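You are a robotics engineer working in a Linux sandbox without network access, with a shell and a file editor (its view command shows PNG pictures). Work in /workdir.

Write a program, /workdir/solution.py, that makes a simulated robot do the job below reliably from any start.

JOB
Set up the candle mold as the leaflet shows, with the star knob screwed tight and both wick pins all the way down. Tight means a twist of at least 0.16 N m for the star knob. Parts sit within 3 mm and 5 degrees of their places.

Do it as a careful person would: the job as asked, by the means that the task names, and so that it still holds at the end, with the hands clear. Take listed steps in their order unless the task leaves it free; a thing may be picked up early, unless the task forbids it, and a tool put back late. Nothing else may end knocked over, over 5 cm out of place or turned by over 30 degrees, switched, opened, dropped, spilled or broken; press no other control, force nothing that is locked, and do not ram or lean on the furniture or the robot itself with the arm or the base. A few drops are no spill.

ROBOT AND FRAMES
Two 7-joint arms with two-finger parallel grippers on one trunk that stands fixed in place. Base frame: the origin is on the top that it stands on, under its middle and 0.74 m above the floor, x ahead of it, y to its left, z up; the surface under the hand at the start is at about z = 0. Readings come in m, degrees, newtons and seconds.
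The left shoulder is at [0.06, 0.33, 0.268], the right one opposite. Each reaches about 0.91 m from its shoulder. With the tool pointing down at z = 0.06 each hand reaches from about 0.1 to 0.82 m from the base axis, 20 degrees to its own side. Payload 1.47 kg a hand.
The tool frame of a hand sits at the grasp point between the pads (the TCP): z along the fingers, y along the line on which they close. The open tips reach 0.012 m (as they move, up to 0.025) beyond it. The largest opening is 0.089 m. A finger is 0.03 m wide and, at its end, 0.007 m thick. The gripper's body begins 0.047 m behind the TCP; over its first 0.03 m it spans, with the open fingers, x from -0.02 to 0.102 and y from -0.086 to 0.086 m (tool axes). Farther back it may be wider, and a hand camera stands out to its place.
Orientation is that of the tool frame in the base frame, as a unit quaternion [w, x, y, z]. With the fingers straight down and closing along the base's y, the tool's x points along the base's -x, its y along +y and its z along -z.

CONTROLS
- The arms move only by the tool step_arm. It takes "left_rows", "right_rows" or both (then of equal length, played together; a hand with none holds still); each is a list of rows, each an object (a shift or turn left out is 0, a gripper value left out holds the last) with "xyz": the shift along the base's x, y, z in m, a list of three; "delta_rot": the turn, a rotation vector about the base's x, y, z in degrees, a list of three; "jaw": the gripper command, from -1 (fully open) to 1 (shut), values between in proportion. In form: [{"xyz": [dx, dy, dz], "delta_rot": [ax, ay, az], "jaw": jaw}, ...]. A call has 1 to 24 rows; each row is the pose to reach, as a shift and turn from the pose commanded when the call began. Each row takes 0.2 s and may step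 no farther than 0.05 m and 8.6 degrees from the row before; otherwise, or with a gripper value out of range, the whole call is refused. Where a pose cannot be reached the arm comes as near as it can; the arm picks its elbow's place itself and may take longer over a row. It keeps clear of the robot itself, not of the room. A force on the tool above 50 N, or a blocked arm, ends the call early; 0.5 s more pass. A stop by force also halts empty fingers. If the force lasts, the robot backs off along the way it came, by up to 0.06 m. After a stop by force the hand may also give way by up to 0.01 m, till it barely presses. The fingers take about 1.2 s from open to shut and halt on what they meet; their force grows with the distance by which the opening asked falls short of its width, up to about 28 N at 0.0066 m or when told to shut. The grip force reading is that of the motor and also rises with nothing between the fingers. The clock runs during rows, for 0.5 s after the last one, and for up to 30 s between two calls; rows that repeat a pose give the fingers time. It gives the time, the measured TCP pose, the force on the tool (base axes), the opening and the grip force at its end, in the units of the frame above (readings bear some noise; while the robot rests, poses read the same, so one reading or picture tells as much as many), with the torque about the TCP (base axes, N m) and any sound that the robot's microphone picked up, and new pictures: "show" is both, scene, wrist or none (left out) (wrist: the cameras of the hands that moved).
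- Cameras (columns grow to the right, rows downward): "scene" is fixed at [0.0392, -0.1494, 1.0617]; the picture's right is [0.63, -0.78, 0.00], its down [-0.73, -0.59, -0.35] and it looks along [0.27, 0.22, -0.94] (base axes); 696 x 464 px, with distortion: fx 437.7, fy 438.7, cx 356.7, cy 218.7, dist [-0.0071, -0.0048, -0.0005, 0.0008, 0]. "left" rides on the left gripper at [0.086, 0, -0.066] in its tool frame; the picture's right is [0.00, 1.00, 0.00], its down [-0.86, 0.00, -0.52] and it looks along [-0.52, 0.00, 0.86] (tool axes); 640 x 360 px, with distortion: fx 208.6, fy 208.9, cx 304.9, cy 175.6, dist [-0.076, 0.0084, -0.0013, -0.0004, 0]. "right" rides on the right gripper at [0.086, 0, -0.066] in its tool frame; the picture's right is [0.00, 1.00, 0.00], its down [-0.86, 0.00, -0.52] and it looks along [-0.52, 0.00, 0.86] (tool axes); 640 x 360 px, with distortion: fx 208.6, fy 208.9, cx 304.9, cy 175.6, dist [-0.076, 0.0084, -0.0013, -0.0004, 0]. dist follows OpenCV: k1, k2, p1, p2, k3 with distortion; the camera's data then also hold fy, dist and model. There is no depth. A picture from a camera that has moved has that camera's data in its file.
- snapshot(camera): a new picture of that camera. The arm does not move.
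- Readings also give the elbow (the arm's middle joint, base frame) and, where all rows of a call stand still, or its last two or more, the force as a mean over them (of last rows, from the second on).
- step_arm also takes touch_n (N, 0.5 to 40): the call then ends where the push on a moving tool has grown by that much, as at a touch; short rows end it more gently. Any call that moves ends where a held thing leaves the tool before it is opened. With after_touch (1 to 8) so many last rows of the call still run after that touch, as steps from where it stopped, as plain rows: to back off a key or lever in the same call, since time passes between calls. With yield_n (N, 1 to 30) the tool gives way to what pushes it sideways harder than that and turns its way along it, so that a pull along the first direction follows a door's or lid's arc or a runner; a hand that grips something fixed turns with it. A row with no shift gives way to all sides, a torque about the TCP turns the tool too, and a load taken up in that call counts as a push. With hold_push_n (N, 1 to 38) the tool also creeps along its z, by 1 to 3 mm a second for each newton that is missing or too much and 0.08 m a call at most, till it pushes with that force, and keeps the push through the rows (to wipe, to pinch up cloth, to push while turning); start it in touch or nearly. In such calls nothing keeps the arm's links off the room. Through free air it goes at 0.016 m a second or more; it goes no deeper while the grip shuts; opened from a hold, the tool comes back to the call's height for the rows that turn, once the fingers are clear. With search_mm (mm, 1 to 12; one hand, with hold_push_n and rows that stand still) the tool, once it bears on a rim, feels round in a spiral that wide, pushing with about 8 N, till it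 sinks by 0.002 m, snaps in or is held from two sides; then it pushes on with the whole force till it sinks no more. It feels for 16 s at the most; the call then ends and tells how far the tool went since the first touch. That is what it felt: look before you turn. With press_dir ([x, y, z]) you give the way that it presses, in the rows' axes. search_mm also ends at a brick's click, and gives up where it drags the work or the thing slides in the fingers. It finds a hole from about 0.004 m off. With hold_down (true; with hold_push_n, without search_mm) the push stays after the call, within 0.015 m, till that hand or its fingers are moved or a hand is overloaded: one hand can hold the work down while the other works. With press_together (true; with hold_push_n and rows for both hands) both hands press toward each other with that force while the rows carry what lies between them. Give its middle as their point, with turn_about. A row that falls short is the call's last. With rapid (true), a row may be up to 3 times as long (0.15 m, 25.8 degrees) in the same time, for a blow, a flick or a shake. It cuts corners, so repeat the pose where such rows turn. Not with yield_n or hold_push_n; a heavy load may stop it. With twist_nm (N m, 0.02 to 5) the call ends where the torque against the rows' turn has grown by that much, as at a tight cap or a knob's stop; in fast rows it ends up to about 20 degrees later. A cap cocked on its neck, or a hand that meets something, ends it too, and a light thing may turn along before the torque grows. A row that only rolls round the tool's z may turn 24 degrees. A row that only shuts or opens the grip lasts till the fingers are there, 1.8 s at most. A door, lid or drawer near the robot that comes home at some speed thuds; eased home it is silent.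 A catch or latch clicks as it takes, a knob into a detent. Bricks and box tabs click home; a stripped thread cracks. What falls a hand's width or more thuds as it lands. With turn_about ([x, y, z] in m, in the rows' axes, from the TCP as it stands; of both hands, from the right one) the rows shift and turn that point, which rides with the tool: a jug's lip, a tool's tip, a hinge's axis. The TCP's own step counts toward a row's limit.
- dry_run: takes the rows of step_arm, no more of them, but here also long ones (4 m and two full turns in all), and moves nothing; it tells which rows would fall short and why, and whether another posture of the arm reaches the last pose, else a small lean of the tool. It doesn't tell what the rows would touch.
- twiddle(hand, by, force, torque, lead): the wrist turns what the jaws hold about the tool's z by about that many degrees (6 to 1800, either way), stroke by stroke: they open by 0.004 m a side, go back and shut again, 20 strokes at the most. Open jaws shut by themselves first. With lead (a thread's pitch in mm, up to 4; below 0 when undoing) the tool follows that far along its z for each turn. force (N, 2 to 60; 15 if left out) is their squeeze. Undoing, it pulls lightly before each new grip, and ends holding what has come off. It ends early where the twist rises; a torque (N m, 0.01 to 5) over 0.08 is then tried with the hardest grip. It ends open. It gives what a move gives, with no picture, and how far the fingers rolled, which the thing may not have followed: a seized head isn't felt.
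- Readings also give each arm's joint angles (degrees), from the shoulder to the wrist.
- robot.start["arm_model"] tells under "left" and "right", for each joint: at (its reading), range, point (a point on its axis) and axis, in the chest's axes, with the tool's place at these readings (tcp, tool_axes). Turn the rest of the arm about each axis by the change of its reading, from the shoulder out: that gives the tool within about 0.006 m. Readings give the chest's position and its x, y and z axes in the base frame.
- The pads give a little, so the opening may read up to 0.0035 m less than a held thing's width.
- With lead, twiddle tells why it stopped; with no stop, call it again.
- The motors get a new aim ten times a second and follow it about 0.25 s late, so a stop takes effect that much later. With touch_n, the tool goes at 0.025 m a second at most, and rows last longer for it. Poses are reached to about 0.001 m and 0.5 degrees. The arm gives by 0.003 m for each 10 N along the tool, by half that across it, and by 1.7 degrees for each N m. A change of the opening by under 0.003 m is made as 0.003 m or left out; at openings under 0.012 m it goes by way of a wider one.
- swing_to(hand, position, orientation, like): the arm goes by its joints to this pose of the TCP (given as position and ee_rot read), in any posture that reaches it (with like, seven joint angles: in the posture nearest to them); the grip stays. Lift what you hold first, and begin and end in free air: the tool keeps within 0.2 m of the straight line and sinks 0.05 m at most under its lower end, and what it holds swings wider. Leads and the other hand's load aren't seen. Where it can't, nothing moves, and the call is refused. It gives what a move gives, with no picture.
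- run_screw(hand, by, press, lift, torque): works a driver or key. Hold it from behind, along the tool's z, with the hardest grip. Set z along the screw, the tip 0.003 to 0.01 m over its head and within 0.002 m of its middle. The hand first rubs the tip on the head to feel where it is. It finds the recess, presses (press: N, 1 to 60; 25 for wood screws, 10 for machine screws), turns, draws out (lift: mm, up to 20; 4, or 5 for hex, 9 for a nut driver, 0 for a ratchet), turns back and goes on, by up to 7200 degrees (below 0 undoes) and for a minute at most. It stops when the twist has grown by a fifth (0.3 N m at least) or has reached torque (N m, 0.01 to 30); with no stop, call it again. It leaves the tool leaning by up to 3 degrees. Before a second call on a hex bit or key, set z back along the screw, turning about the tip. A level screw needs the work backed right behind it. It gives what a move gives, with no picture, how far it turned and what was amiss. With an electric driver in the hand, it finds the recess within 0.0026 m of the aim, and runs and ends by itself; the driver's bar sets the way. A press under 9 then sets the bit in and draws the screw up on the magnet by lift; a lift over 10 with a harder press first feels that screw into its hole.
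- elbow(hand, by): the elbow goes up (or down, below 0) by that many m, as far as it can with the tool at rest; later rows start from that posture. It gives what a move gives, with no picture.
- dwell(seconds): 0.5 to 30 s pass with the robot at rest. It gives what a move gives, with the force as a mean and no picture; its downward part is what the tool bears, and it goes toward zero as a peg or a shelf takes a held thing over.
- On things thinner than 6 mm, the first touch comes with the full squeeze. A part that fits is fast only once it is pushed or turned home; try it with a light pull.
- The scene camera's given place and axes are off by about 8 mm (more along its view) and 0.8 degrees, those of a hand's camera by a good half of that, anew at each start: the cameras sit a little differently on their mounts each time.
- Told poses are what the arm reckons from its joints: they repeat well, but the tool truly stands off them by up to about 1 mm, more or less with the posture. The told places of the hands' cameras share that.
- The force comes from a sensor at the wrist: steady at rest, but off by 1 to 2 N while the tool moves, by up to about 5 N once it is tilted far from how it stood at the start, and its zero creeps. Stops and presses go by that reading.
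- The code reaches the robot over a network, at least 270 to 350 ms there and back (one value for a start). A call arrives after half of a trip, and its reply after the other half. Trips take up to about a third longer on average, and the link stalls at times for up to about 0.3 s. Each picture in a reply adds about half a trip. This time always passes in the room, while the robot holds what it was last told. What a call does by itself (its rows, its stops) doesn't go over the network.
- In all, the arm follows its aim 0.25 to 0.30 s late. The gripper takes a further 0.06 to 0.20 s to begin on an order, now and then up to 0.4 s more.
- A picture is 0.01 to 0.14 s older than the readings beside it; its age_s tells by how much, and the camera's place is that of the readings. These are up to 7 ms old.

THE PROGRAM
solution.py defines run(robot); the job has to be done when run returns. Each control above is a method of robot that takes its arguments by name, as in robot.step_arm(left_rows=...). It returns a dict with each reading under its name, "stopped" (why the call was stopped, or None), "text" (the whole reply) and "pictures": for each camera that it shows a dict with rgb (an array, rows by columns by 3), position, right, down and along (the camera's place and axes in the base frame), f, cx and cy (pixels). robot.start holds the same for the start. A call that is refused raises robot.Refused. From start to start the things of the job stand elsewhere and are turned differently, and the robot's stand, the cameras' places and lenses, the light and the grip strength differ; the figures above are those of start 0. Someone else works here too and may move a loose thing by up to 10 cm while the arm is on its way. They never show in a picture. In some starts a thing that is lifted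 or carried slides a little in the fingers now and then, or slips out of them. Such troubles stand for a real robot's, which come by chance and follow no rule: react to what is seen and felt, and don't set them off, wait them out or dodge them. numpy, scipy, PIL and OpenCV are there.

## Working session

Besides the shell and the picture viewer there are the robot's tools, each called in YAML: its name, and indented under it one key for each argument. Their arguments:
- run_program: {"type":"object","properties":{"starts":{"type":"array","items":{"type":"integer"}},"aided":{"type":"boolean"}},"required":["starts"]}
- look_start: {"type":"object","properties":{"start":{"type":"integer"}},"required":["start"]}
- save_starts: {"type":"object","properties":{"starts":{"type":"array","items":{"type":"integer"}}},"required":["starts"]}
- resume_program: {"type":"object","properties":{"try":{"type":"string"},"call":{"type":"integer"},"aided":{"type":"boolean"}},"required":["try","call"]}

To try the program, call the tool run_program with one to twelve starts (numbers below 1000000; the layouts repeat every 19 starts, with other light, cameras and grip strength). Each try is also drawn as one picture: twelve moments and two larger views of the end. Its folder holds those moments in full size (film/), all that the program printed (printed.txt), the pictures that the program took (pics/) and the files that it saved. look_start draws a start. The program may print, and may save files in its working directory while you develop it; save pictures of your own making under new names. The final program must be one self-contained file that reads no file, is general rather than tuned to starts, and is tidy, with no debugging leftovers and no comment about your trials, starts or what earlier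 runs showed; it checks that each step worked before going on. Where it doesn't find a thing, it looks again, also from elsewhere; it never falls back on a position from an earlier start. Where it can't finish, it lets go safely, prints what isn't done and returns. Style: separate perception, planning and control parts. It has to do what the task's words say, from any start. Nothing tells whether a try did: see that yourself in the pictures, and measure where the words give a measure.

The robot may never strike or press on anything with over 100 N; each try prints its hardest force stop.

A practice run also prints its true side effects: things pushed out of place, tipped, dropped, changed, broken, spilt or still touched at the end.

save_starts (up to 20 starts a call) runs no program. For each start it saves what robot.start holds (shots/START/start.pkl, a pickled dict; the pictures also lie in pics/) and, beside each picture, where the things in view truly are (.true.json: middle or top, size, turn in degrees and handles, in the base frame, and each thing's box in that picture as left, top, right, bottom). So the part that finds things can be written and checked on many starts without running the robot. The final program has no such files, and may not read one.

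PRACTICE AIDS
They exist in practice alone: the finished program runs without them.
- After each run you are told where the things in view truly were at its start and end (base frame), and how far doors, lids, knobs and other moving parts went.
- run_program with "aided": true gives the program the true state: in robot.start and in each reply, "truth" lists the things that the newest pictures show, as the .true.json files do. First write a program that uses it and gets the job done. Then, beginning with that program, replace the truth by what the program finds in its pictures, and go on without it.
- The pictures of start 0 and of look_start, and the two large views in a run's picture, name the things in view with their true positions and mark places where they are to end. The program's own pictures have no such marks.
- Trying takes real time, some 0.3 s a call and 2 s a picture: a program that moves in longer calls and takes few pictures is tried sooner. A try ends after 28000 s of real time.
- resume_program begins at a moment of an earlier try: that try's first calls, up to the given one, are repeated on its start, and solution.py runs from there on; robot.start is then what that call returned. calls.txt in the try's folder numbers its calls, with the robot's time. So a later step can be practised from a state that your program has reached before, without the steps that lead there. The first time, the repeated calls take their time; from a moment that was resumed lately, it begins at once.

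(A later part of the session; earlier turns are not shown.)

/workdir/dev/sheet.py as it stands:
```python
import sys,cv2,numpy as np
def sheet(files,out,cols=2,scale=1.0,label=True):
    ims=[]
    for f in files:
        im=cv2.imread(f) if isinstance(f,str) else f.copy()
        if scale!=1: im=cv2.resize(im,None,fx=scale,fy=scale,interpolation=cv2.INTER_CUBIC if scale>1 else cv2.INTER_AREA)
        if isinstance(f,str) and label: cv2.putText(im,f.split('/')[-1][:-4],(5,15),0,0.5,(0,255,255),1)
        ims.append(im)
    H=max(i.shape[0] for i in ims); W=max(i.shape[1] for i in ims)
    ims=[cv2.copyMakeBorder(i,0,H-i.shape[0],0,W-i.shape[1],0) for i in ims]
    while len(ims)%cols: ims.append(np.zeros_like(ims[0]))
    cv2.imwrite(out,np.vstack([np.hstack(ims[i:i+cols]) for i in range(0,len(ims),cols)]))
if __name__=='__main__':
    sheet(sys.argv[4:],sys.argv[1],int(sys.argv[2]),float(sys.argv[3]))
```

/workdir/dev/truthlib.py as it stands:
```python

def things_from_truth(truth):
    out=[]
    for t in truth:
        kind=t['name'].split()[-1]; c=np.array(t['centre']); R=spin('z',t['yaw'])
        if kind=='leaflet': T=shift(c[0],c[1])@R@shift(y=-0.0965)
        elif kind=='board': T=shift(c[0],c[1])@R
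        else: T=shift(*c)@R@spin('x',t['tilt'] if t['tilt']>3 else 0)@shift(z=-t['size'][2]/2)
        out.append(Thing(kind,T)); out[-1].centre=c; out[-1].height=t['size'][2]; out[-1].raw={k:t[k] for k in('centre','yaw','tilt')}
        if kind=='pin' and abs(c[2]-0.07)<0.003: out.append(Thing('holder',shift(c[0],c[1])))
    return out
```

```bash
cd /workdir/runs/024_start76; ls | head -20; grep -n "yoke\|yo:" log.txt | head -5; awk '/yo:r0/{f=1} f' log.txt | cut -c1-220 | head -230
```

```text
calls.txt
film
film.png
log.txt
pics
printed.txt
solution.py
view001.pkl
view002.pkl
view003.pkl
view004.pkl
view005.pkl
view006.pkl
view007.pkl
view008.pkl
view009.pkl
view010.pkl
view011.pkl
view012.pkl
view013.pkl
29:<< survey [('leaflet', [437.0, 104.0, 0.0], 0), ('base', [261.0, 129.0, 1.0], 0), ('board', [256.0, -125.0, -0.0], 0), ('board', [260.0, 322.0, -0.0], 0), ('tube', [265.0, 370.0, 9.0], 0), ('tube', [387.0, -300.0, 23.0], 88), ('seal', [201.0, -83.0, 9.0], 0), ('seal', [205.0, 280.0, 9.0], 0), ('pin', [273.0, 280.0, 11.0], 0), ('holder', [273.0, 280.0, 0.0], 0), ('pin', [269.0, -80.0, 11.0], 0), ('holder', [269.0, -80.0, 0.0], 0), ('yoke', [332.0, 323.0, 31.0], 177), ('knob', [190.0, -201.0, 9.0], 0)]
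237:>> take ('yo:r0', 2.8)
243:<< look_at ('yoke', None, 0.91)
247:<< look_at ('yoke', None, 0.76)
254:!! check_hold Moved the yoke slipped out
>> take ('yo:r0', 2.8)
   c121 t291 step_ r 1x jaw=0.15  -> [270.7, 195.1, 176.1] F[-0.4, -0.1, 0.3] Tz0.02 op37.6/0 
   c122 t293 swing r   -> [316.7, 288.9, 235.0] F[-0.6, 0.0, -0.5] Tz-0.01 op37.6/0 
   c123 t294 swing r   -> [316.9, 288.4, 175.3] F[-0.4, 0.3, -0.7] Tz-0.01 op37.6/0 
>> look_at 
   c124 view37
<< look_at ('yoke', None, 0.91)
   c125 t297 step_ r 3x xyz=[15.3, 36.9, -96.9]  -> [331.8, 326.3, 79.0] F[-0.4, 0.3, -0.4] Tz-0.01 op37.6/0 
>> look_at 
   c126 view38
<< look_at ('yoke', None, 0.76)
   c127 t302 step_ r 7x xyz=[-0.1, -0.5, -40.2] delta_rot=[0.09, 0.0, -0.01] {'touch_n': 5} -> [332.6, 324.4, 37.8] F[-0.2, 0.2, -0.6] Tz-0.01 op37.6/0 
   c128 t304 step_ r 1x jaw=1.0  -> [332.5, 324.6, 38.2] F[-0.3, 0.1, -0.3] Tz0.0 op20.0/28 
   c129 t306 step_ r 5x xyz=[-15.3, -36.9, 136.9] delta_rot=[-0.09, -0.0, 0.01]  -> [319.5, 295.2, 153.2] F[-0.4, 0.4, -0.1] Tz-0.01 op0.0/22 stopped in row 5 (right hand): the held thing left the tool; the commanded pos
   c130 t307 step_ r 1x xyz=[-2.7, -7.0, 21.6] delta_rot=[-0.05, 0.15, 0.26]  -> [316.8, 288.2, 175.0] F[-0.3, 0.2, -0.1] Tz-0.01 op0.0/23 
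   c131 view39
>> check_hold 
!! check_hold Moved the yoke slipped out
!! take Moved the yoke slipped out
   c132 t309 step_ r 1x jaw=0.15  -> [316.8, 288.2, 174.6] F[-0.1, 0.3, -0.4] Tz-0.01 op38.0/0 
>> search 
   c133 view40
>> fetch 
<< fetch 91
>> take ('yo:l-30*', 14.8)
   c134 t321 step_ l 1x jaw=0.19  -> [200.0, 599.4, 399.9] F[0.1, 0.3, -0.1] Tz0.0 op36.4/0 
   c135 t323 swing r   -> [468.4, -284.2, 426.3] F[-0.6, 0.1, -0.3] Tz-0.01 op38.0/0 
   c136 t326 swing r   -> [201.4, -599.2, 400.3] F[-0.2, 0.2, -0.4] Tz-0.01 op38.0/0 
   c137 t328 swing l   -> [389.0, 386.9, 175.0] F[0.2, 0.2, 0.2] Tz-0.01 op36.4/0 
>> look_at 
   c138 view41
<< look_at ('yoke', None, 0.49)
   c139 t331 step_ l 3x xyz=[-0.0, 0.0, -107.1]  -> [388.2, 386.9, 67.3] F[-0.1, 0.2, 0.0] Tz0.0 op36.4/0 
>> look_at 
   c140 view42
<< look_at ('yoke', None, 0.4)
   c141 t335 step_ l 6x xyz=[-2.2, -21.1, -35.9] delta_rot=[-0.53, -2.26, 0.11] {'touch_n': 5} -> [386.7, 365.6, 32.0] F[0.3, 0.2, 0.2] Tz-0.01 op36.4/0 
   c142 t336 step_ l 1x jaw=1.0  -> [386.5, 365.9, 32.0] F[-0.2, 0.3, 0.1] Tz0.01 op18.0/28 
   c143 t338 step_ l 5x xyz=[0.0, 0.0, 145.1] delta_rot=[0.53, 2.26, -0.11]  -> [386.1, 365.3, 176.4] F[0.3, 0.1, -1.1] Tz-0.02 op18.0/28 
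   c144 view43
>> check_hold 
<< check_hold (None, [0.4, 0.5, 0.5, 0.62])
>> deliver 
>> set_down 
   c145 t341 swing l   -> [399.4, 211.0, 254.7] F[0.0, 0.2, -1.2] Tz0.01 op18.0/27 
   c146 t343 swing l   -> [426.0, -98.1, 289.0] F[0.2, -0.1, -1.3] Tz0.02 op18.0/28 
   c147 t345 swing l   -> [439.1, -252.9, 246.6] F[0.0, -0.3, -0.7] Tz-0.03 op18.0/27 
   c148 view44
>> check_hold 
<< check_hold (None, [0.43, 0.48, 0.5, 0.55])
   c149 t347 step_ l 4x xyz=[0.4, 0.5, -141.6]  -> [440.5, -252.1, 105.6] F[0.1, -0.5, -0.9] Tz0.05 op18.0/28 
   c150 t351 step_ l 12x xyz=[0.0, 0.0, -12.0] {'touch_n': 3} -> [440.2, -251.8, 96.0] F[0.5, 0.1, 0.8] Tz-0.04 op18.0/28 stopped in row 12 (left hand): the force on the tool changed by as much as was asked; the commande
   c151 t352 step_ l 1x jaw=0.19  -> [440.1, -251.8, 95.9] F[0.4, 0.2, -0.1] Tz-0.06 op36.0/0 
   c152 t353 step_ l 2x xyz=[-34.6, 13.5, 14.9]  -> [405.9, -238.0, 110.6] F[0.2, -0.1, -0.2] Tz-0.02 op36.0/0 
   c153 t355 step_ l 2x xyz=[-0.6, -0.4, 64.2] delta_rot=[0.14, 0.2, 0.04]  -> [404.6, -238.3, 174.7] F[0.4, 0.2, 0.0] Tz-0.06 op35.6/0 
>> search 
   c154 view45
>> fetch 
<< fetch 100
>> take ('yo:r-180*', 7.3)
   c155 t366 swing l   -> [389.9, 85.5, 425.6] F[0.1, 0.4, 0.0] Tz0.01 op35.6/0 
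   c156 t369 swing l   -> [199.5, 600.2, 399.6] F[0.2, 0.3, 0.0] Tz0.01 op35.6/0 
   c157 t371 swing r   -> [456.5, -175.1, 175.1] F[-0.2, 0.4, -0.4] Tz-0.01 op38.0/0 
>> look_at 
   c158 view46
<< look_at ('yoke', None, 0.94)
   c159 t375 step_ r 3x xyz=[0.0, 0.0, -106.5]  -> [455.9, -176.1, 69.0] F[-0.1, 0.2, -0.3] Tz-0.02 op38.0/0 
>> look_at 
   c160 view47
<< look_at ('yoke', None, 0.84)
   c161 t379 step_ r 7x xyz=[0.8, 2.4, -40.4] delta_rot=[-1.23, -0.38, -0.16] {'touch_n': 5} -> [456.8, -173.4, 28.2] F[-0.1, 0.3, -0.3] Tz-0.02 op38.0/0 
   c162 t380 step_ r 1x jaw=1.0  -> [456.7, -173.4, 28.1] F[0.3, 0.1, -0.3] Tz-0.02 op20.0/29 
   c163 t382 step_ r 5x xyz=[0.0, 0.0, 146.7] delta_rot=[1.23, 0.38, 0.16]  -> [456.8, -173.4, 175.7] F[-0.2, 0.0, -1.3] Tz-0.02 op20.0/28 
   c164 view48
>> check_hold 
<< check_hold (None, [0.57, 0.68, 0.67, 0.7])
>> deliver 
>> set_down 
   c165 t385 swing r   -> [478.9, -239.7, 176.2] F[-0.3, 0.3, -1.6] Tz-0.02 op20.0/27 
   c166 view49
>> check_hold 
<< check_hold (None, [0.56, 0.55, 0.55, 0.56])
   c167 t387 step_ r 4x xyz=[0.3, -0.2, -137.1] delta_rot=[-0.02, -0.0, 0.15]  -> [479.3, -239.7, 39.1] F[-0.3, 0.8, -1.8] Tz-0.02 op20.0/28 
   c168 t390 step_ r 12x xyz=[0.0, 0.0, -12.0] {'touch_n': 3} -> [478.5, -239.5, 30.3] F[-0.4, 0.4, -1.6] Tz-0.02 op20.0/28 stopped in row 11 (right hand): the force on the tool changed by as much as was asked; the comma
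   c169 t392 step_ r 1x jaw=0.15  -> [478.5, -239.5, 30.3] F[-0.4, 0.3, -0.4] Tz-0.01 op37.6/0 
   c170 t393 step_ r 2x xyz=[-2.1, 1.4, 39.9]  -> [476.3, -238.0, 70.4] F[0.0, 0.2, -0.5] Tz-0.02 op37.6/0 
   c171 t395 step_ r 3x xyz=[-0.2, 0.0, 104.8] delta_rot=[0.2, 0.15, 0.13]  -> [476.4, -237.9, 175.2] F[0.0, 0.5, -0.2] Tz-0.03 op37.6/0 
>> search 
   c172 view50
>> fetch 
<< fetch 111
>> take ('yo:r-135*', 15.3)
   c173 t407 swing r   -> [425.4, -312.9, 175.5] F[0.0, 0.1, -1.3] Tz-0.03 op37.6/0 
>> look_at 
   c174 view51
!! look_at Moved things at the yoke are not as they were
!! take Moved things at the yoke are not as they were
>> fetch 
<< fetch 112
>> take ('yo:r0', 2.5)
   c175 t410 swing r   -> [480.0, -241.0, 175.8] F[-0.1, 0.6, -0.6] Tz-0.02 op37.6/0 
>> look_at 
   c176 view52
!! look_at Moved things at the yoke are not as they were
!! take Moved things at the yoke are not as they were
>> fetch 
<< fetch 120
>> take ('yo:r-180*', 6.8)
   c177 t420 swing r   -> [495.1, -223.4, 175.1] F[0.0, 0.4, -0.4] Tz-0.02 op37.6/0 
>> look_at 
   c178 view53
!! look_at Moved things at the yoke are not as they were
!! take Moved things at the yoke are not as they were
>> fetch 
<< fetch 126
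>> take ('yo:r-180*', 7.1)
   c179 t428 swing r   -> [477.6, -238.4, 174.7] F[-0.3, 0.3, -0.5] Tz-0.02 op37.6/0 
>> look_at 
   c180 view54
<< look_at ('yoke', None, 0.77)
   c181 t430 step_ r 3x xyz=[0.0, 0.0, -107.5]  -> [478.4, -238.3, 67.5] F[-0.3, 0.8, -0.2] Tz-0.03 op37.6/0 
>> look_at 
   c182 view55
!! look_at Moved things at the yoke are not as they were
!! take Moved things at the yoke are not as they were
   c183 t433 step_ r 3x xyz=[0.0, 0.0, 107.5]  -> [478.4, -238.5, 175.7] F[-0.2, 0.7, -0.5] Tz-0.02 op37.6/0 
>> fetch 
<< fetch 128
>> take ('yo:r0', 2.3)
   c184 t435 swing r   -> [426.5, -201.9, 175.8] F[-0.1, 0.3, -0.6] Tz-0.02 op37.6/0 
>> look_at 
   c185 view56
!! look_at Moved things at the yoke are not as they were
!! take Moved things at the yoke are not as they were
>> fetch 
<< fetch 134
>> take ('yo:r-120*', 16.1)
   c186 t445 swing r   -> [483.5, -282.2, 67.9] F[-0.5, 0.2, -0.3] Tz-0.01 op37.6/0 
   c187 t447 swing r   -> [567.8, -207.7, 172.8] F[-0.2, 0.7, -0.5] Tz-0.05 op37.6/0 
   c188 t450 swing r   -> [349.7, -161.8, 164.3] F[-0.5, 0.1, -1.0] Tz-0.06 op37.6/0 
   REFUSED swing_to it found no way there; nothing moved
   c189 t452 swing r   -> [350.4, -161.1, 224.6] F[-0.6, 0.0, -1.0] Tz-0.08 op37.6/0 
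   REFUSED swing_to it found no way there; nothing moved
   c190 t453 swing r   -> [351.6, -160.3, 284.5] F[-0.6, 0.2, -0.9] Tz-0.07 op37.6/0 
   REFUSED swing_to it found no way there; nothing moved
   c191 t455 swing r   -> [352.5, -159.8, 345.0] F[-0.6, 0.3, -0.6] Tz-0.06 op37.6/0 
   REFUSED swing_to it found no way there; nothing moved
   c192 t457 swing r   -> [353.3, -158.7, 404.9] F[-0.5, 0.2, -0.9] Tz-0.07 op37.6/0 
   REFUSED swing_to it found no way there; nothing moved
!! take Barred no free way was found for the right arm
>> fetch 
<< fetch 143
>> take ('yo:r-120*', 19.0)
   REFUSED swing_to it found no way there; nothing moved
   REFUSED swing_to it found no way there; nothing moved
   c193 t467 swing r   -> [353.5, -158.7, 464.9] F[-0.3, 0.2, -1.1] Tz-0.05 op37.6/0 
   REFUSED swing_to it found no way there; nothing moved
   REFUSED swing_to it found no way there; nothing moved
   c194 t470 swing r   -> [363.2, -292.8, 315.2] F[-0.5, 0.4, -1.1] Tz-0.1 op37.6/0 
   REFUSED swing_to it found no way there; nothing moved
!! take Barred no free way was found for the right arm
>> fetch 
<< fetch 150
>> take ('yo:r-120*', 21.9)
   REFUSED swing_to it found no way there; nothing moved
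   REFUSED swing_to it found no way there; nothing moved
   c195 t479 swing r   -> [363.3, -292.7, 315.1] F[-0.2, 0.5, -1.1] Tz-0.06 op37.6/0 
   REFUSED swing_to it found no way there; nothing moved
   c196 t481 swing r   -> [363.3, -292.7, 315.1] F[-0.3, 0.3, -1.1] Tz-0.07 op37.6/0 
   REFUSED swing_to it found no way there; nothing moved
   c197 t482 swing r   -> [363.3, -292.7, 315.1] F[-0.1, 0.5, -1.2] Tz-0.06 op37.6/0 
   REFUSED swing_to it found no way there; nothing moved
!! take Barred no free way was found for the right arm
>> fetch 
<< fetch 158
>> take ('yo:r-120*', 24.9)
   REFUSED swing_to it found no way there; nothing moved
   REFUSED swing_to it found no way there; nothing moved
   c198 t492 swing r   -> [363.3, -292.7, 315.1] F[-0.3, 0.5, -1.1] Tz-0.07 op37.6/0 
   REFUSED swing_to it found no way there; nothing moved
   c199 t493 swing r   -> [363.3, -292.7, 315.1] F[-0.2, 0.5, -1.0] Tz-0.08 op37.6/0 
   REFUSED swing_to it found no way there; nothing moved
   c200 t495 swing r   -> [363.3, -292.7, 315.1] F[-0.2, 0.5, -1.2] Tz-0.07 op37.6/0 
   REFUSED swing_to it found no way there; nothing moved
!! take Barred no free way was found for the right arm
>> fetch 
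<< fetch 166
>> take ('yo:r-120*', 27.9)
   REFUSED swing_to it found no way there; nothing moved
   REFUSED swing_to it found no way there; nothing moved
   c201 t505 swing r   -> [363.3, -292.7, 315.1] F[-0.3, 0.6, -1.1] Tz-0.08 op37.6/0 
   REFUSED swing_to it found no way there; nothing moved
   c202 t506 swing r   -> [363.3, -292.7, 315.1] F[-0.1, 0.5, -1.1] Tz-0.05 op37.6/0 
   REFUSED swing_to it found no way there; nothing moved
   c203 t508 swing r   -> [363.3, -292.7, 315.1] F[-0.3, 0.6, -1.1] Tz-0.08 op37.6/0 
   REFUSED swing_to it found no way there; nothing moved
!! take Barred no free way was found for the right arm
>> fetch 
<< fetch 174
>> take ('yo:r-120*', 30.9)
   REFUSED swing_to it found no way there; nothing moved
   REFUSED swing_to it found no way there; nothing moved
   c204 t517 swing r   -> [363.3, -292.7, 315.1] F[-0.2, 0.6, -1.0] Tz-0.08 op37.6/0 
   REFUSED swing_to it found no way there; nothing moved
   c205 t519 swing r   -> [363.3, -292.7, 315.1] F[-0.2, 0.6, -1.2] Tz-0.07 op37.6/0 
   REFUSED swing_to it found no way there; nothing moved
   c206 t520 swing r   -> [363.3, -292.7, 315.1] F[-0.1, 0.5, -1.0] Tz-0.06 op37.6/0 
   REFUSED swing_to it found no way there; nothing moved
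!! take Barred no free way was found for the right arm
>> fetch 
<< fetch 182
>> take ('yo:r-120*', 33.9)
   REFUSED swing_to it found no way there; nothing moved
   REFUSED swing_to it found no way there; nothing moved
   c207 t530 swing r   -> [363.3, -292.7, 315.1] F[-0.2, 0.6, -1.1] Tz-0.07 op37.6/0 
   REFUSED swing_to it found no way there; nothing moved
   c208 t532 swing r   -> [363.3, -292.7, 315.1] F[-0.4, 0.6, -1.2] Tz-0.09 op37.6/0 
   REFUSED swing_to it found no way there; nothing moved
   c209 t533 swing r   -> [363.3, -292.7, 315.1] F[-0.4, 0.5, -1.2] Tz-0.09 op37.6/0 
   REFUSED swing_to it found no way there; nothing moved
!! take Barred no free way was found for the right arm
>> fetch 
<< fetch 190
>> take ('yo:r-120*', 36.9)
   REFUSED swing_to it found no way there; nothing moved
   REFUSED swing_to it found no way there; nothing moved
   c210 t543 swing r   -> [363.3, -292.7, 315.1] F[-0.3, 0.7, -1.1] Tz-0.09 op37.6/0 
   REFUSED swing_to it found no way there; nothing moved
   c211 t544 swing r   -> [363.3, -292.7, 315.1] F[-0.3, 0.6, -1.0] Tz-0.09 op37.6/0 
   REFUSED swing_to it found no way there; nothing moved
```

View /workdir/runs/024_start76/film.png

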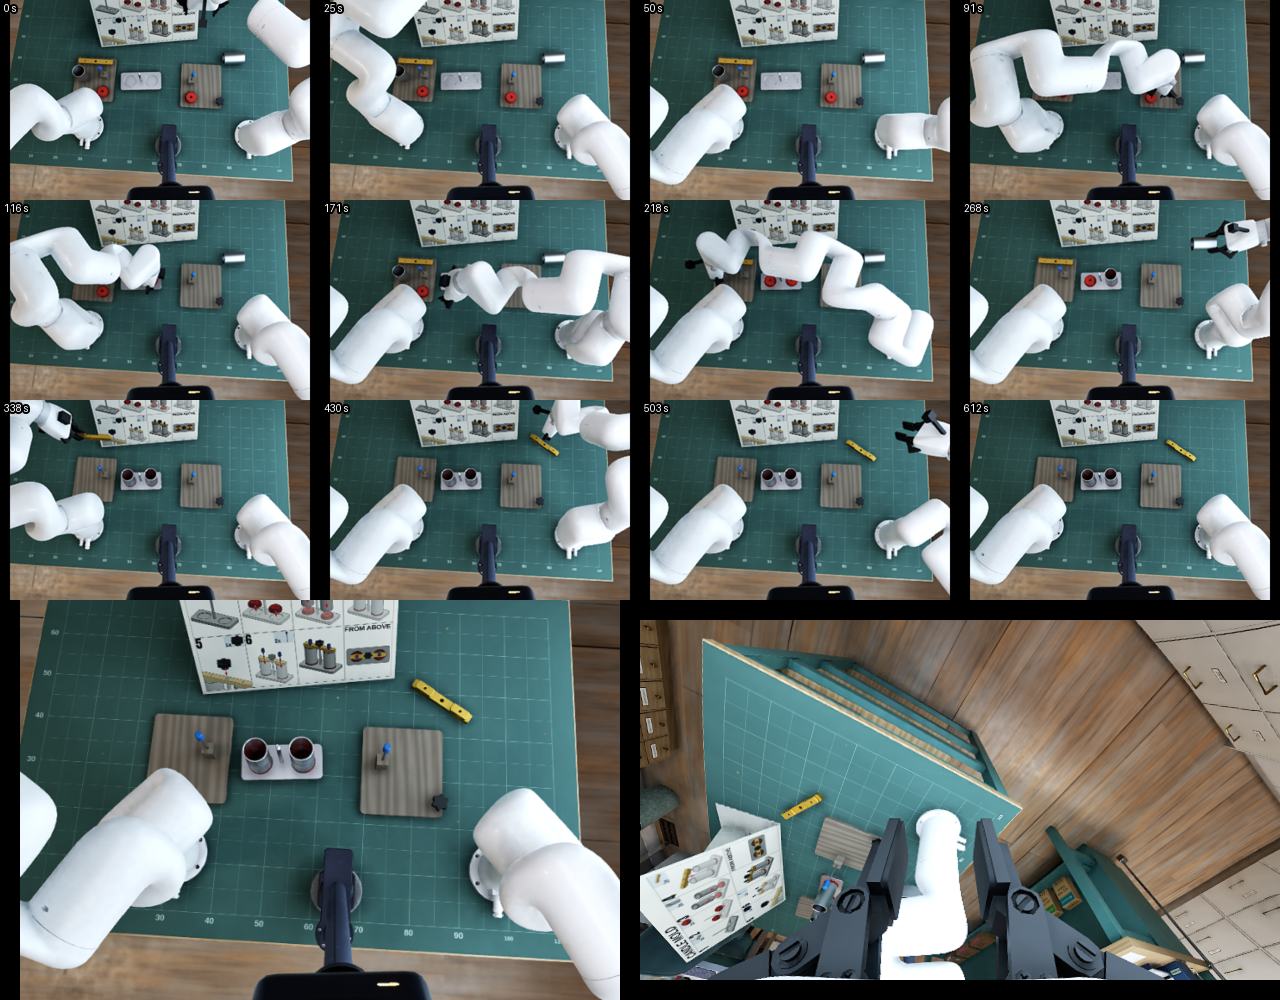

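```bash
cd /workdir/dev; cat s5.py; cat replay.py; cat data.py | head -60; python3 s5.py 024_start76 37 38 40 41 42 43 44 45 46 47 48 49
```

```text
from data import *
V=load(sys.argv[1]); tile([cv2.putText(V[int(i)-1]['pic']['rgb'].copy(),i,(5,20),0,0.7,(255,0,0),2) for i in sys.argv[2:]],2,'/tmp/a.png')
"""Replays the survey of a real run from its pickled views: gives scene, mounts."""
from data import *
import re
def replay(run):
    V=load(run); L=open(f'/workdir/runs/{run}/log.txt').read(); n=len(re.findall(r'view\d+',L[:L.index('<< survey')]))
    start=pickle.load(open('/workdir/shots/%d/start.pkl'%(int(run.split('start')[1])%19),'rb'))
    arms={h:S.Arm(h,start) for h in S.SIDES}; sc=S.Scene([a.column(0.065) for a in arms.values()]); M=new_mounts()
    for h in S.SIDES: M[h].place=next(S.carry(S.invert(tool_of(v)),v['pic']['position']) for v in V if v['side']==h)
    W=[view_of(v,M) for v in V]; ov=W[:4]; sc.map_table(ov); sc.discover(ov,ov,("leaflet","base","board","seal","yoke"))
    for h in S.SIDES: sc.calibrate(M[h],[w for w in W[:n] if w.mount is M[h]])
    sc.start_anew(ov,W[:n])
    return V,W,sc,M,n,arms
import pickle,glob,sys,json,numpy as np,cv2
sys.path.insert(0,'/workdir/dev')
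from sheet import sheet
np.set_printoptions(precision=4,suppress=True,linewidth=200)
def load(run):
    fs=sorted(glob.glob(f'/workdir/runs/{run}/view*.pkl'))
    return [pickle.load(open(f,'rb')) for f in fs] if fs else pickle.load(open(f'/workdir/runs/{run}/log.pkl','rb'))
def tile(ims,cols,out):
    ims=list(ims)
    while len(ims)%cols: ims.append(np.zeros_like(ims[0]))
    cv2.imwrite(out,np.vstack([np.hstack(ims[i:i+cols]) for i in range(0,len(ims),cols)])[:,:,::-1])
RUNS=sorted(r.split('/')[-1] for r in glob.glob('/workdir/runs/009*'))
import subprocess,importlib.util
def lib():
    src=''.join(open(f).read() for f in sorted(glob.glob('/workdir/dev/'+__import__('os').environ.get('SRC','src')+'/[0-5]*.py')))+open('/workdir/dev/truthlib.py').read()
    import os,types; m=types.ModuleType('devlib'); f='/tmp/devlib%d.py'%os.getpid(); open(f,'w').write(src); sys.modules['devlib']=m; exec(compile(src,f,'exec'),m.__dict__); return m
S=lib()
def tool_of(v,side=None):
    side=side or v['side']; w,x,y,z=v['state'][side+'_ee_rot']; return S.frame(S.Rotation.from_quat([x,y,z,w]).as_matrix(),v['state'][side+'_position'])
def new_mounts(): return {h:S.Mount(np.array([0.086,0,-0.066])) for h in S.SIDES}
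def view_of(v,mounts): return S.View(v['pic'],mounts[v['side']],tool_of(v),v['state'][v['side']+'_opening'])
def draw(view,things,reach=3,zoom=1,box=None,others=()):
    im=view.rgb; x0=y0=0
    if box is not None:
        c=view.pixels(box[0][None])[0]; x0=int(np.clip(c[0]-box[1],0,640-2*box[1])); y0=int(np.clip(c[1]-box[2],0,360-2*box[2])); im=im[y0:y0+2*box[2],x0:x0+2*box[1]]
    im=cv2.resize(im,None,fx=zoom,fy=zoom,interpolation=cv2.INTER_CUBIC)
    mem=[(t,k,p,[s.at(p) for s in S.SOLIDS[k]]) for t in list(things)+[o for o in others if o not in things] for k,p in t.members()]
    for t,k,p,own in mem:
        if k=='holder' or t not in things: continue
        P,sl,off,sure=S.find_edges(view,k,p,[s for m in mem if m[3] is not own for s in m[3]],reach)
        if len(P):
            for u,o,s in zip((view.pixels(P)-(x0,y0)+0.5)*zoom-0.5,off,sure):
                good=s*np.exp(-o*o/2); cv2.circle(im,tuple(np.round(u).astype(int).tolist()),int(zoom>2),(0,255,0) if good>0.4 else (255,0,255),-1)
    return im
```

View /tmp/a.png

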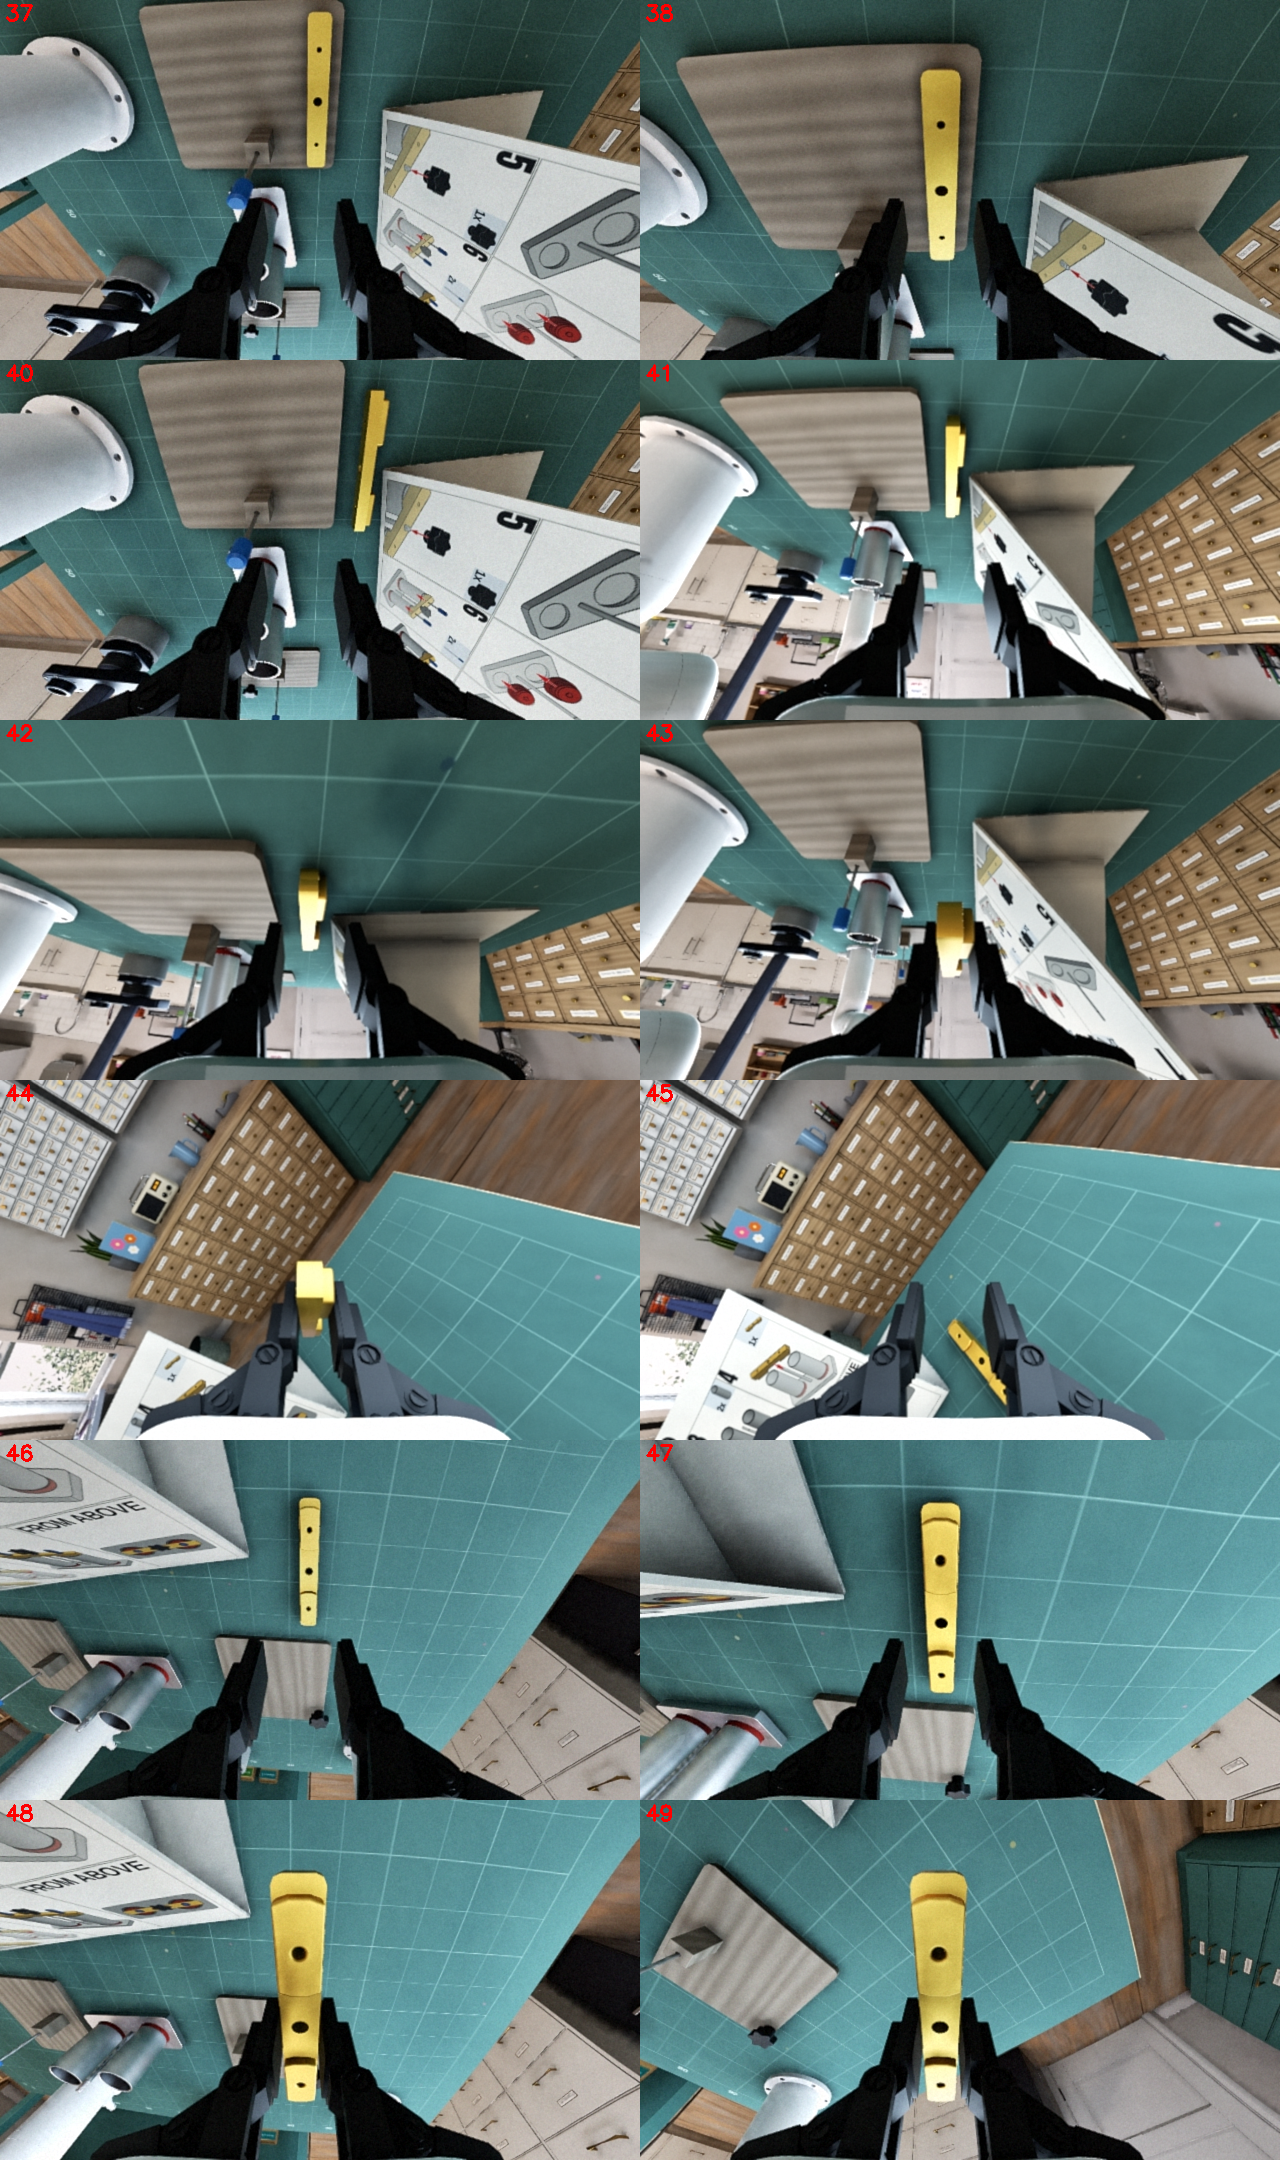

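```bash
cd /workdir/dev; python3 s5.py 024_start76 50 51 52 53 54 55 56 56; cd ../runs/024_start76; sed -n 184,196p calls.txt | cut -c1-400; tail -30 log.txt | cut -c1-200; cd ../024_start67;  awk '/kn:r0/{f=1} f' log.txt | cut -c1-260 | head -70
```

```text
184 434.9 s swing_to
185 435.2 s snapshot
186 444.8 s swing_to
187 447.3 s swing_to
188 450.0 s swing_to
189 451.7 s swing_to
190 453.4 s swing_to
191 455.2 s swing_to
192 456.9 s swing_to
193 467.2 s swing_to
194 470.0 s swing_to
195 479.4 s swing_to
196 480.9 s swing_to
   REFUSED swing_to it found no way there; nothing moved
!! take Barred no free way was found for the right arm
>> fetch 
<< fetch 215
>> take ('yo:r-135*', 20.0)
   REFUSED swing_to it found no way there; nothing moved
   c220 t585 swing r   -> [370.0, -283.5, 234.8] F[-0.1, 0.5, -1.0] Tz-0.05 op37.6/0 
   REFUSED swing_to it found no way there; nothing moved
   c221 t588 swing r   -> [370.2, -283.6, 295.3] F[-0.3, 0.5, -0.9] Tz-0.07 op37.6/0 
   REFUSED swing_to it found no way there; nothing moved
   c222 t589 swing r   -> [369.9, -283.5, 315.7] F[-0.3, 0.6, -1.1] Tz-0.08 op37.6/0 
   REFUSED swing_to it found no way there; nothing moved
   c223 t591 swing r   -> [369.8, -283.3, 315.4] F[-0.2, 0.6, -1.0] Tz-0.07 op37.6/0 
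   REFUSED swing_to it found no way there; nothing moved
!! take Barred no free way was found for the right arm
>> fetch 
<< fetch 224
>> take ('yo:r-135*', 23.0)
   REFUSED swing_to it found no way there; nothing moved
   c224 t601 swing r   -> [369.1, -283.2, 234.8] F[-0.4, 0.6, -1.0] Tz-0.09 op37.6/0 
   REFUSED swing_to it found no way there; nothing moved
   c225 t603 swing r   -> [368.9, -283.0, 295.6] F[-0.4, 0.5, -1.4] Tz-0.09 op37.6/0 
   REFUSED swing_to it found no way there; nothing moved
   c226 t604 swing r   -> [369.1, -283.8, 315.2] F[-0.4, 0.5, -1.2] Tz-0.09 op37.6/0 
   REFUSED swing_to it found no way there; nothing moved
   c227 t606 swing r   -> [369.0, -283.5, 314.9] F[-0.3, 0.5, -1.1] Tz-0.08 op37.6/0 
   REFUSED swing_to it found no way there; nothing moved
!! take Barred no free way was found for the right arm
   c228 t609 swing r   -> [254.9, -467.5, 107.4] F[-1.3, -0.2, 0.5] Tz-0.12 op37.6/0 
   c229 t612 swing r   -> [200.7, -599.8, 399.3] F[-0.3, 0.6, -0.1] Tz-0.02 op37.6/0 
>> take ('kn:r0', 6.1)
   c135 t312 step_ r 1x jaw=-0.12  -> [258.2, 124.4, 186.0] F[-0.3, -0.1, 0.1] Tz0.0 op50.4/0 
   c136 t314 swing r   -> [369.9, 121.9, 237.4] F[-0.6, -0.6, 0.3] Tz0.01 op50.4/0 
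   c137 t318 swing r   -> [201.7, -154.5, 175.0] F[0.5, -0.7, 0.3] Tz0.0 op50.4/0 
>> look_at 
   c138 view41
<< look_at ('knob', None, 0.93)
   c139 t321 step_ r 3x xyz=[-31.5, -38.9, -90.7]  -> [170.5, -193.0, 84.5] F[-0.2, -0.1, 0.5] Tz0.0 op50.4/0 
>> look_at 
   c140 view42
<< look_at ('knob', None, 0.89)
   c141 t325 step_ r 6x xyz=[-0.9, 1.8, -39.8] delta_rot=[0.0, 0.0, -0.28] {'touch_n': 5} -> [169.5, -191.0, 44.7] F[0.0, -0.2, 0.4] Tz0.0 op50.4/0 
   c142 t327 step_ r 1x jaw=1.0  -> [169.5, -191.0, 44.8] F[-0.1, -0.2, 0.7] Tz0.0 op32.0/28 
   c143 t329 step_ r 5x xyz=[31.5, 38.9, 136.2] delta_rot=[-0.0, -0.0, 0.28]  -> [201.1, -152.2, 180.6] F[0.1, -0.4, -0.1] Tz-0.01 op32.0/28 
   c144 view43
>> check_hold 
<< check_hold (None, [0.66, 0.65, 0.67, 0.68])
>> deliver 
   REFUSED swing_to it found no way there; nothing moved
   REFUSED swing_to it found no way there; nothing moved
   REFUSED swing_to it found no way there; nothing moved
   REFUSED swing_to it found no way there; nothing moved
   c145 t333 swing r   -> [200.6, -152.4, 206.0] F[-0.2, -0.4, -0.1] Tz0.0 op32.0/28 
   REFUSED swing_to it found no way there; nothing moved
!! deliver Barred no free way was found for the right arm
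>> deliver 
>> set_down 
   c146 t336 swing r   -> [84.0, -109.7, 180.3] F[0.3, -0.6, 0.4] Tz0.0 op32.0/28 
   c147 view44
>> check_hold 
<< check_hold (None, [0.7, 0.7, 0.7, 0.69])
   c148 t339 step_ r 4x xyz=[-5.6, -49.7, -137.0]  -> [80.2, -153.0, 61.7] F[0.2, -0.7, 0.2] Tz0.0 op32.0/28 
!! set_down Trouble the right hand did not arrive: it fell short
!! deliver Trouble the right hand did not arrive: it fell short
   c149 t340 step_ r 4x xyz=[4.8, 43.1, 119.1] delta_rot=[0.04, 0.18, 0.1]  -> [85.1, -109.8, 181.8] F[-0.1, -0.3, 0.1] Tz0.0 op32.0/28 
>> deliver 
>> set_down 
   c150 t343 swing r   -> [136.8, 89.6, 405.1] F[-0.9, -1.1, -0.3] Tz-0.02 op32.0/28 
   REFUSED swing_to it found no way there; nothing moved
   c151 t345 swing r   -> [204.4, 133.6, 430.8] F[-0.9, -1.2, 0.1] Tz0.0 op32.0/28 
   REFUSED swing_to it found no way there; nothing moved
   c152 t348 swing r   -> [221.9, 11.7, 366.0] F[-0.8, -1.2, -0.3] Tz0.04 op32.0/28 
   c153 t350 swing r   -> [80.2, -119.1, 180.7] F[0.3, -0.2, -0.2] Tz0.0 op32.0/28 
   c154 view45
>> check_hold 
<< check_hold (None, [0.22, 0.42, 0.42, 0.42])
   c155 t353 step_ r 4x xyz=[0.1, 0.4, -135.5]  -> [80.0, -119.2, 45.1] F[-0.1, -0.7, 0.1] Tz0.0 op32.0/28 
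   c156 t356 step_ r 12x xyz=[0.0, 0.0, -12.0] {'touch_n': 3} -> [80.2, -118.3, 39.5] F[0.0, -0.5, 1.8] Tz0.0 op32.0/28 stopped in row 9 (right hand): the force on the tool changed by as much as was asked; the commanded pose now l
   c157 t357 step_ r 1x jaw=-0.12  -> [80.2, -118.4, 39.5] F[0.0, -0.3, 0.3] Tz0.0 op50.0/0 
   c158 t358 step_ r 2x xyz=[-0.1, -0.3, 40.0]  -> [79.7, -119.5, 80.0] F[-0.1, -0.2, 0.3] Tz0.0 op50.0/0 
   c159 view46
   c160 t361 step_ r 3x xyz=[-0.2, -0.6, 95.5] delta_rot=[-0.25, 0.08, 0.06]  -> [79.6, -119.7, 175.3] F[0.2, 0.4, 0.2] Tz0.0 op50.0/0 
>> fetch 
<< fetch 102
>> take ('kn:r0', 7.3)
   c161 t368 swing r   -> [77.2, -118.4, 174.6] F[0.2, -0.4, 0.0] Tz0.0 op50.0/0 
>> look_at 
   c162 view47
<< look_at ('knob', None, 0.84)
   c163 t371 step_ r 3x xyz=[-0.0, 0.0, -99.4]  -> [76.9, -119.8, 75.9] F[-0.1, -0.5, 0.7] Tz0.0 op50.0/0 
>> look_at 
   c164 view48
<< look_at ('knob', None, 0.79)
   c165 t376 step_ r 6x xyz=[-0.1, 0.4, -40.0] delta_rot=[0.0, -0.0, -0.06] {'touch_n': 5} -> [77.3, -118.8, 35.2] F[0.2, -0.3, 0.3] Tz0.01 op50.0/0 
   c166 t378 step_ r 1x jaw=1.0  -> [77.5, -118.7, 35.4] F[0.0, -0.4, 0.7] Tz0.0 op32.0/28 
   c167 t380 step_ r 5x xyz=[0.0, 0.0, 145.0] delta_rot=[-0.0, 0.0, 0.06]  -> [76.8, -119.0, 181.2] F[-0.1, -0.4, -0.2] Tz-0.01 op32.0/28 
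   c168 view49
>> check_hold 
<< check_hold (None, [0.31, 0.41, 0.4, 0.41])
>> deliver 
```

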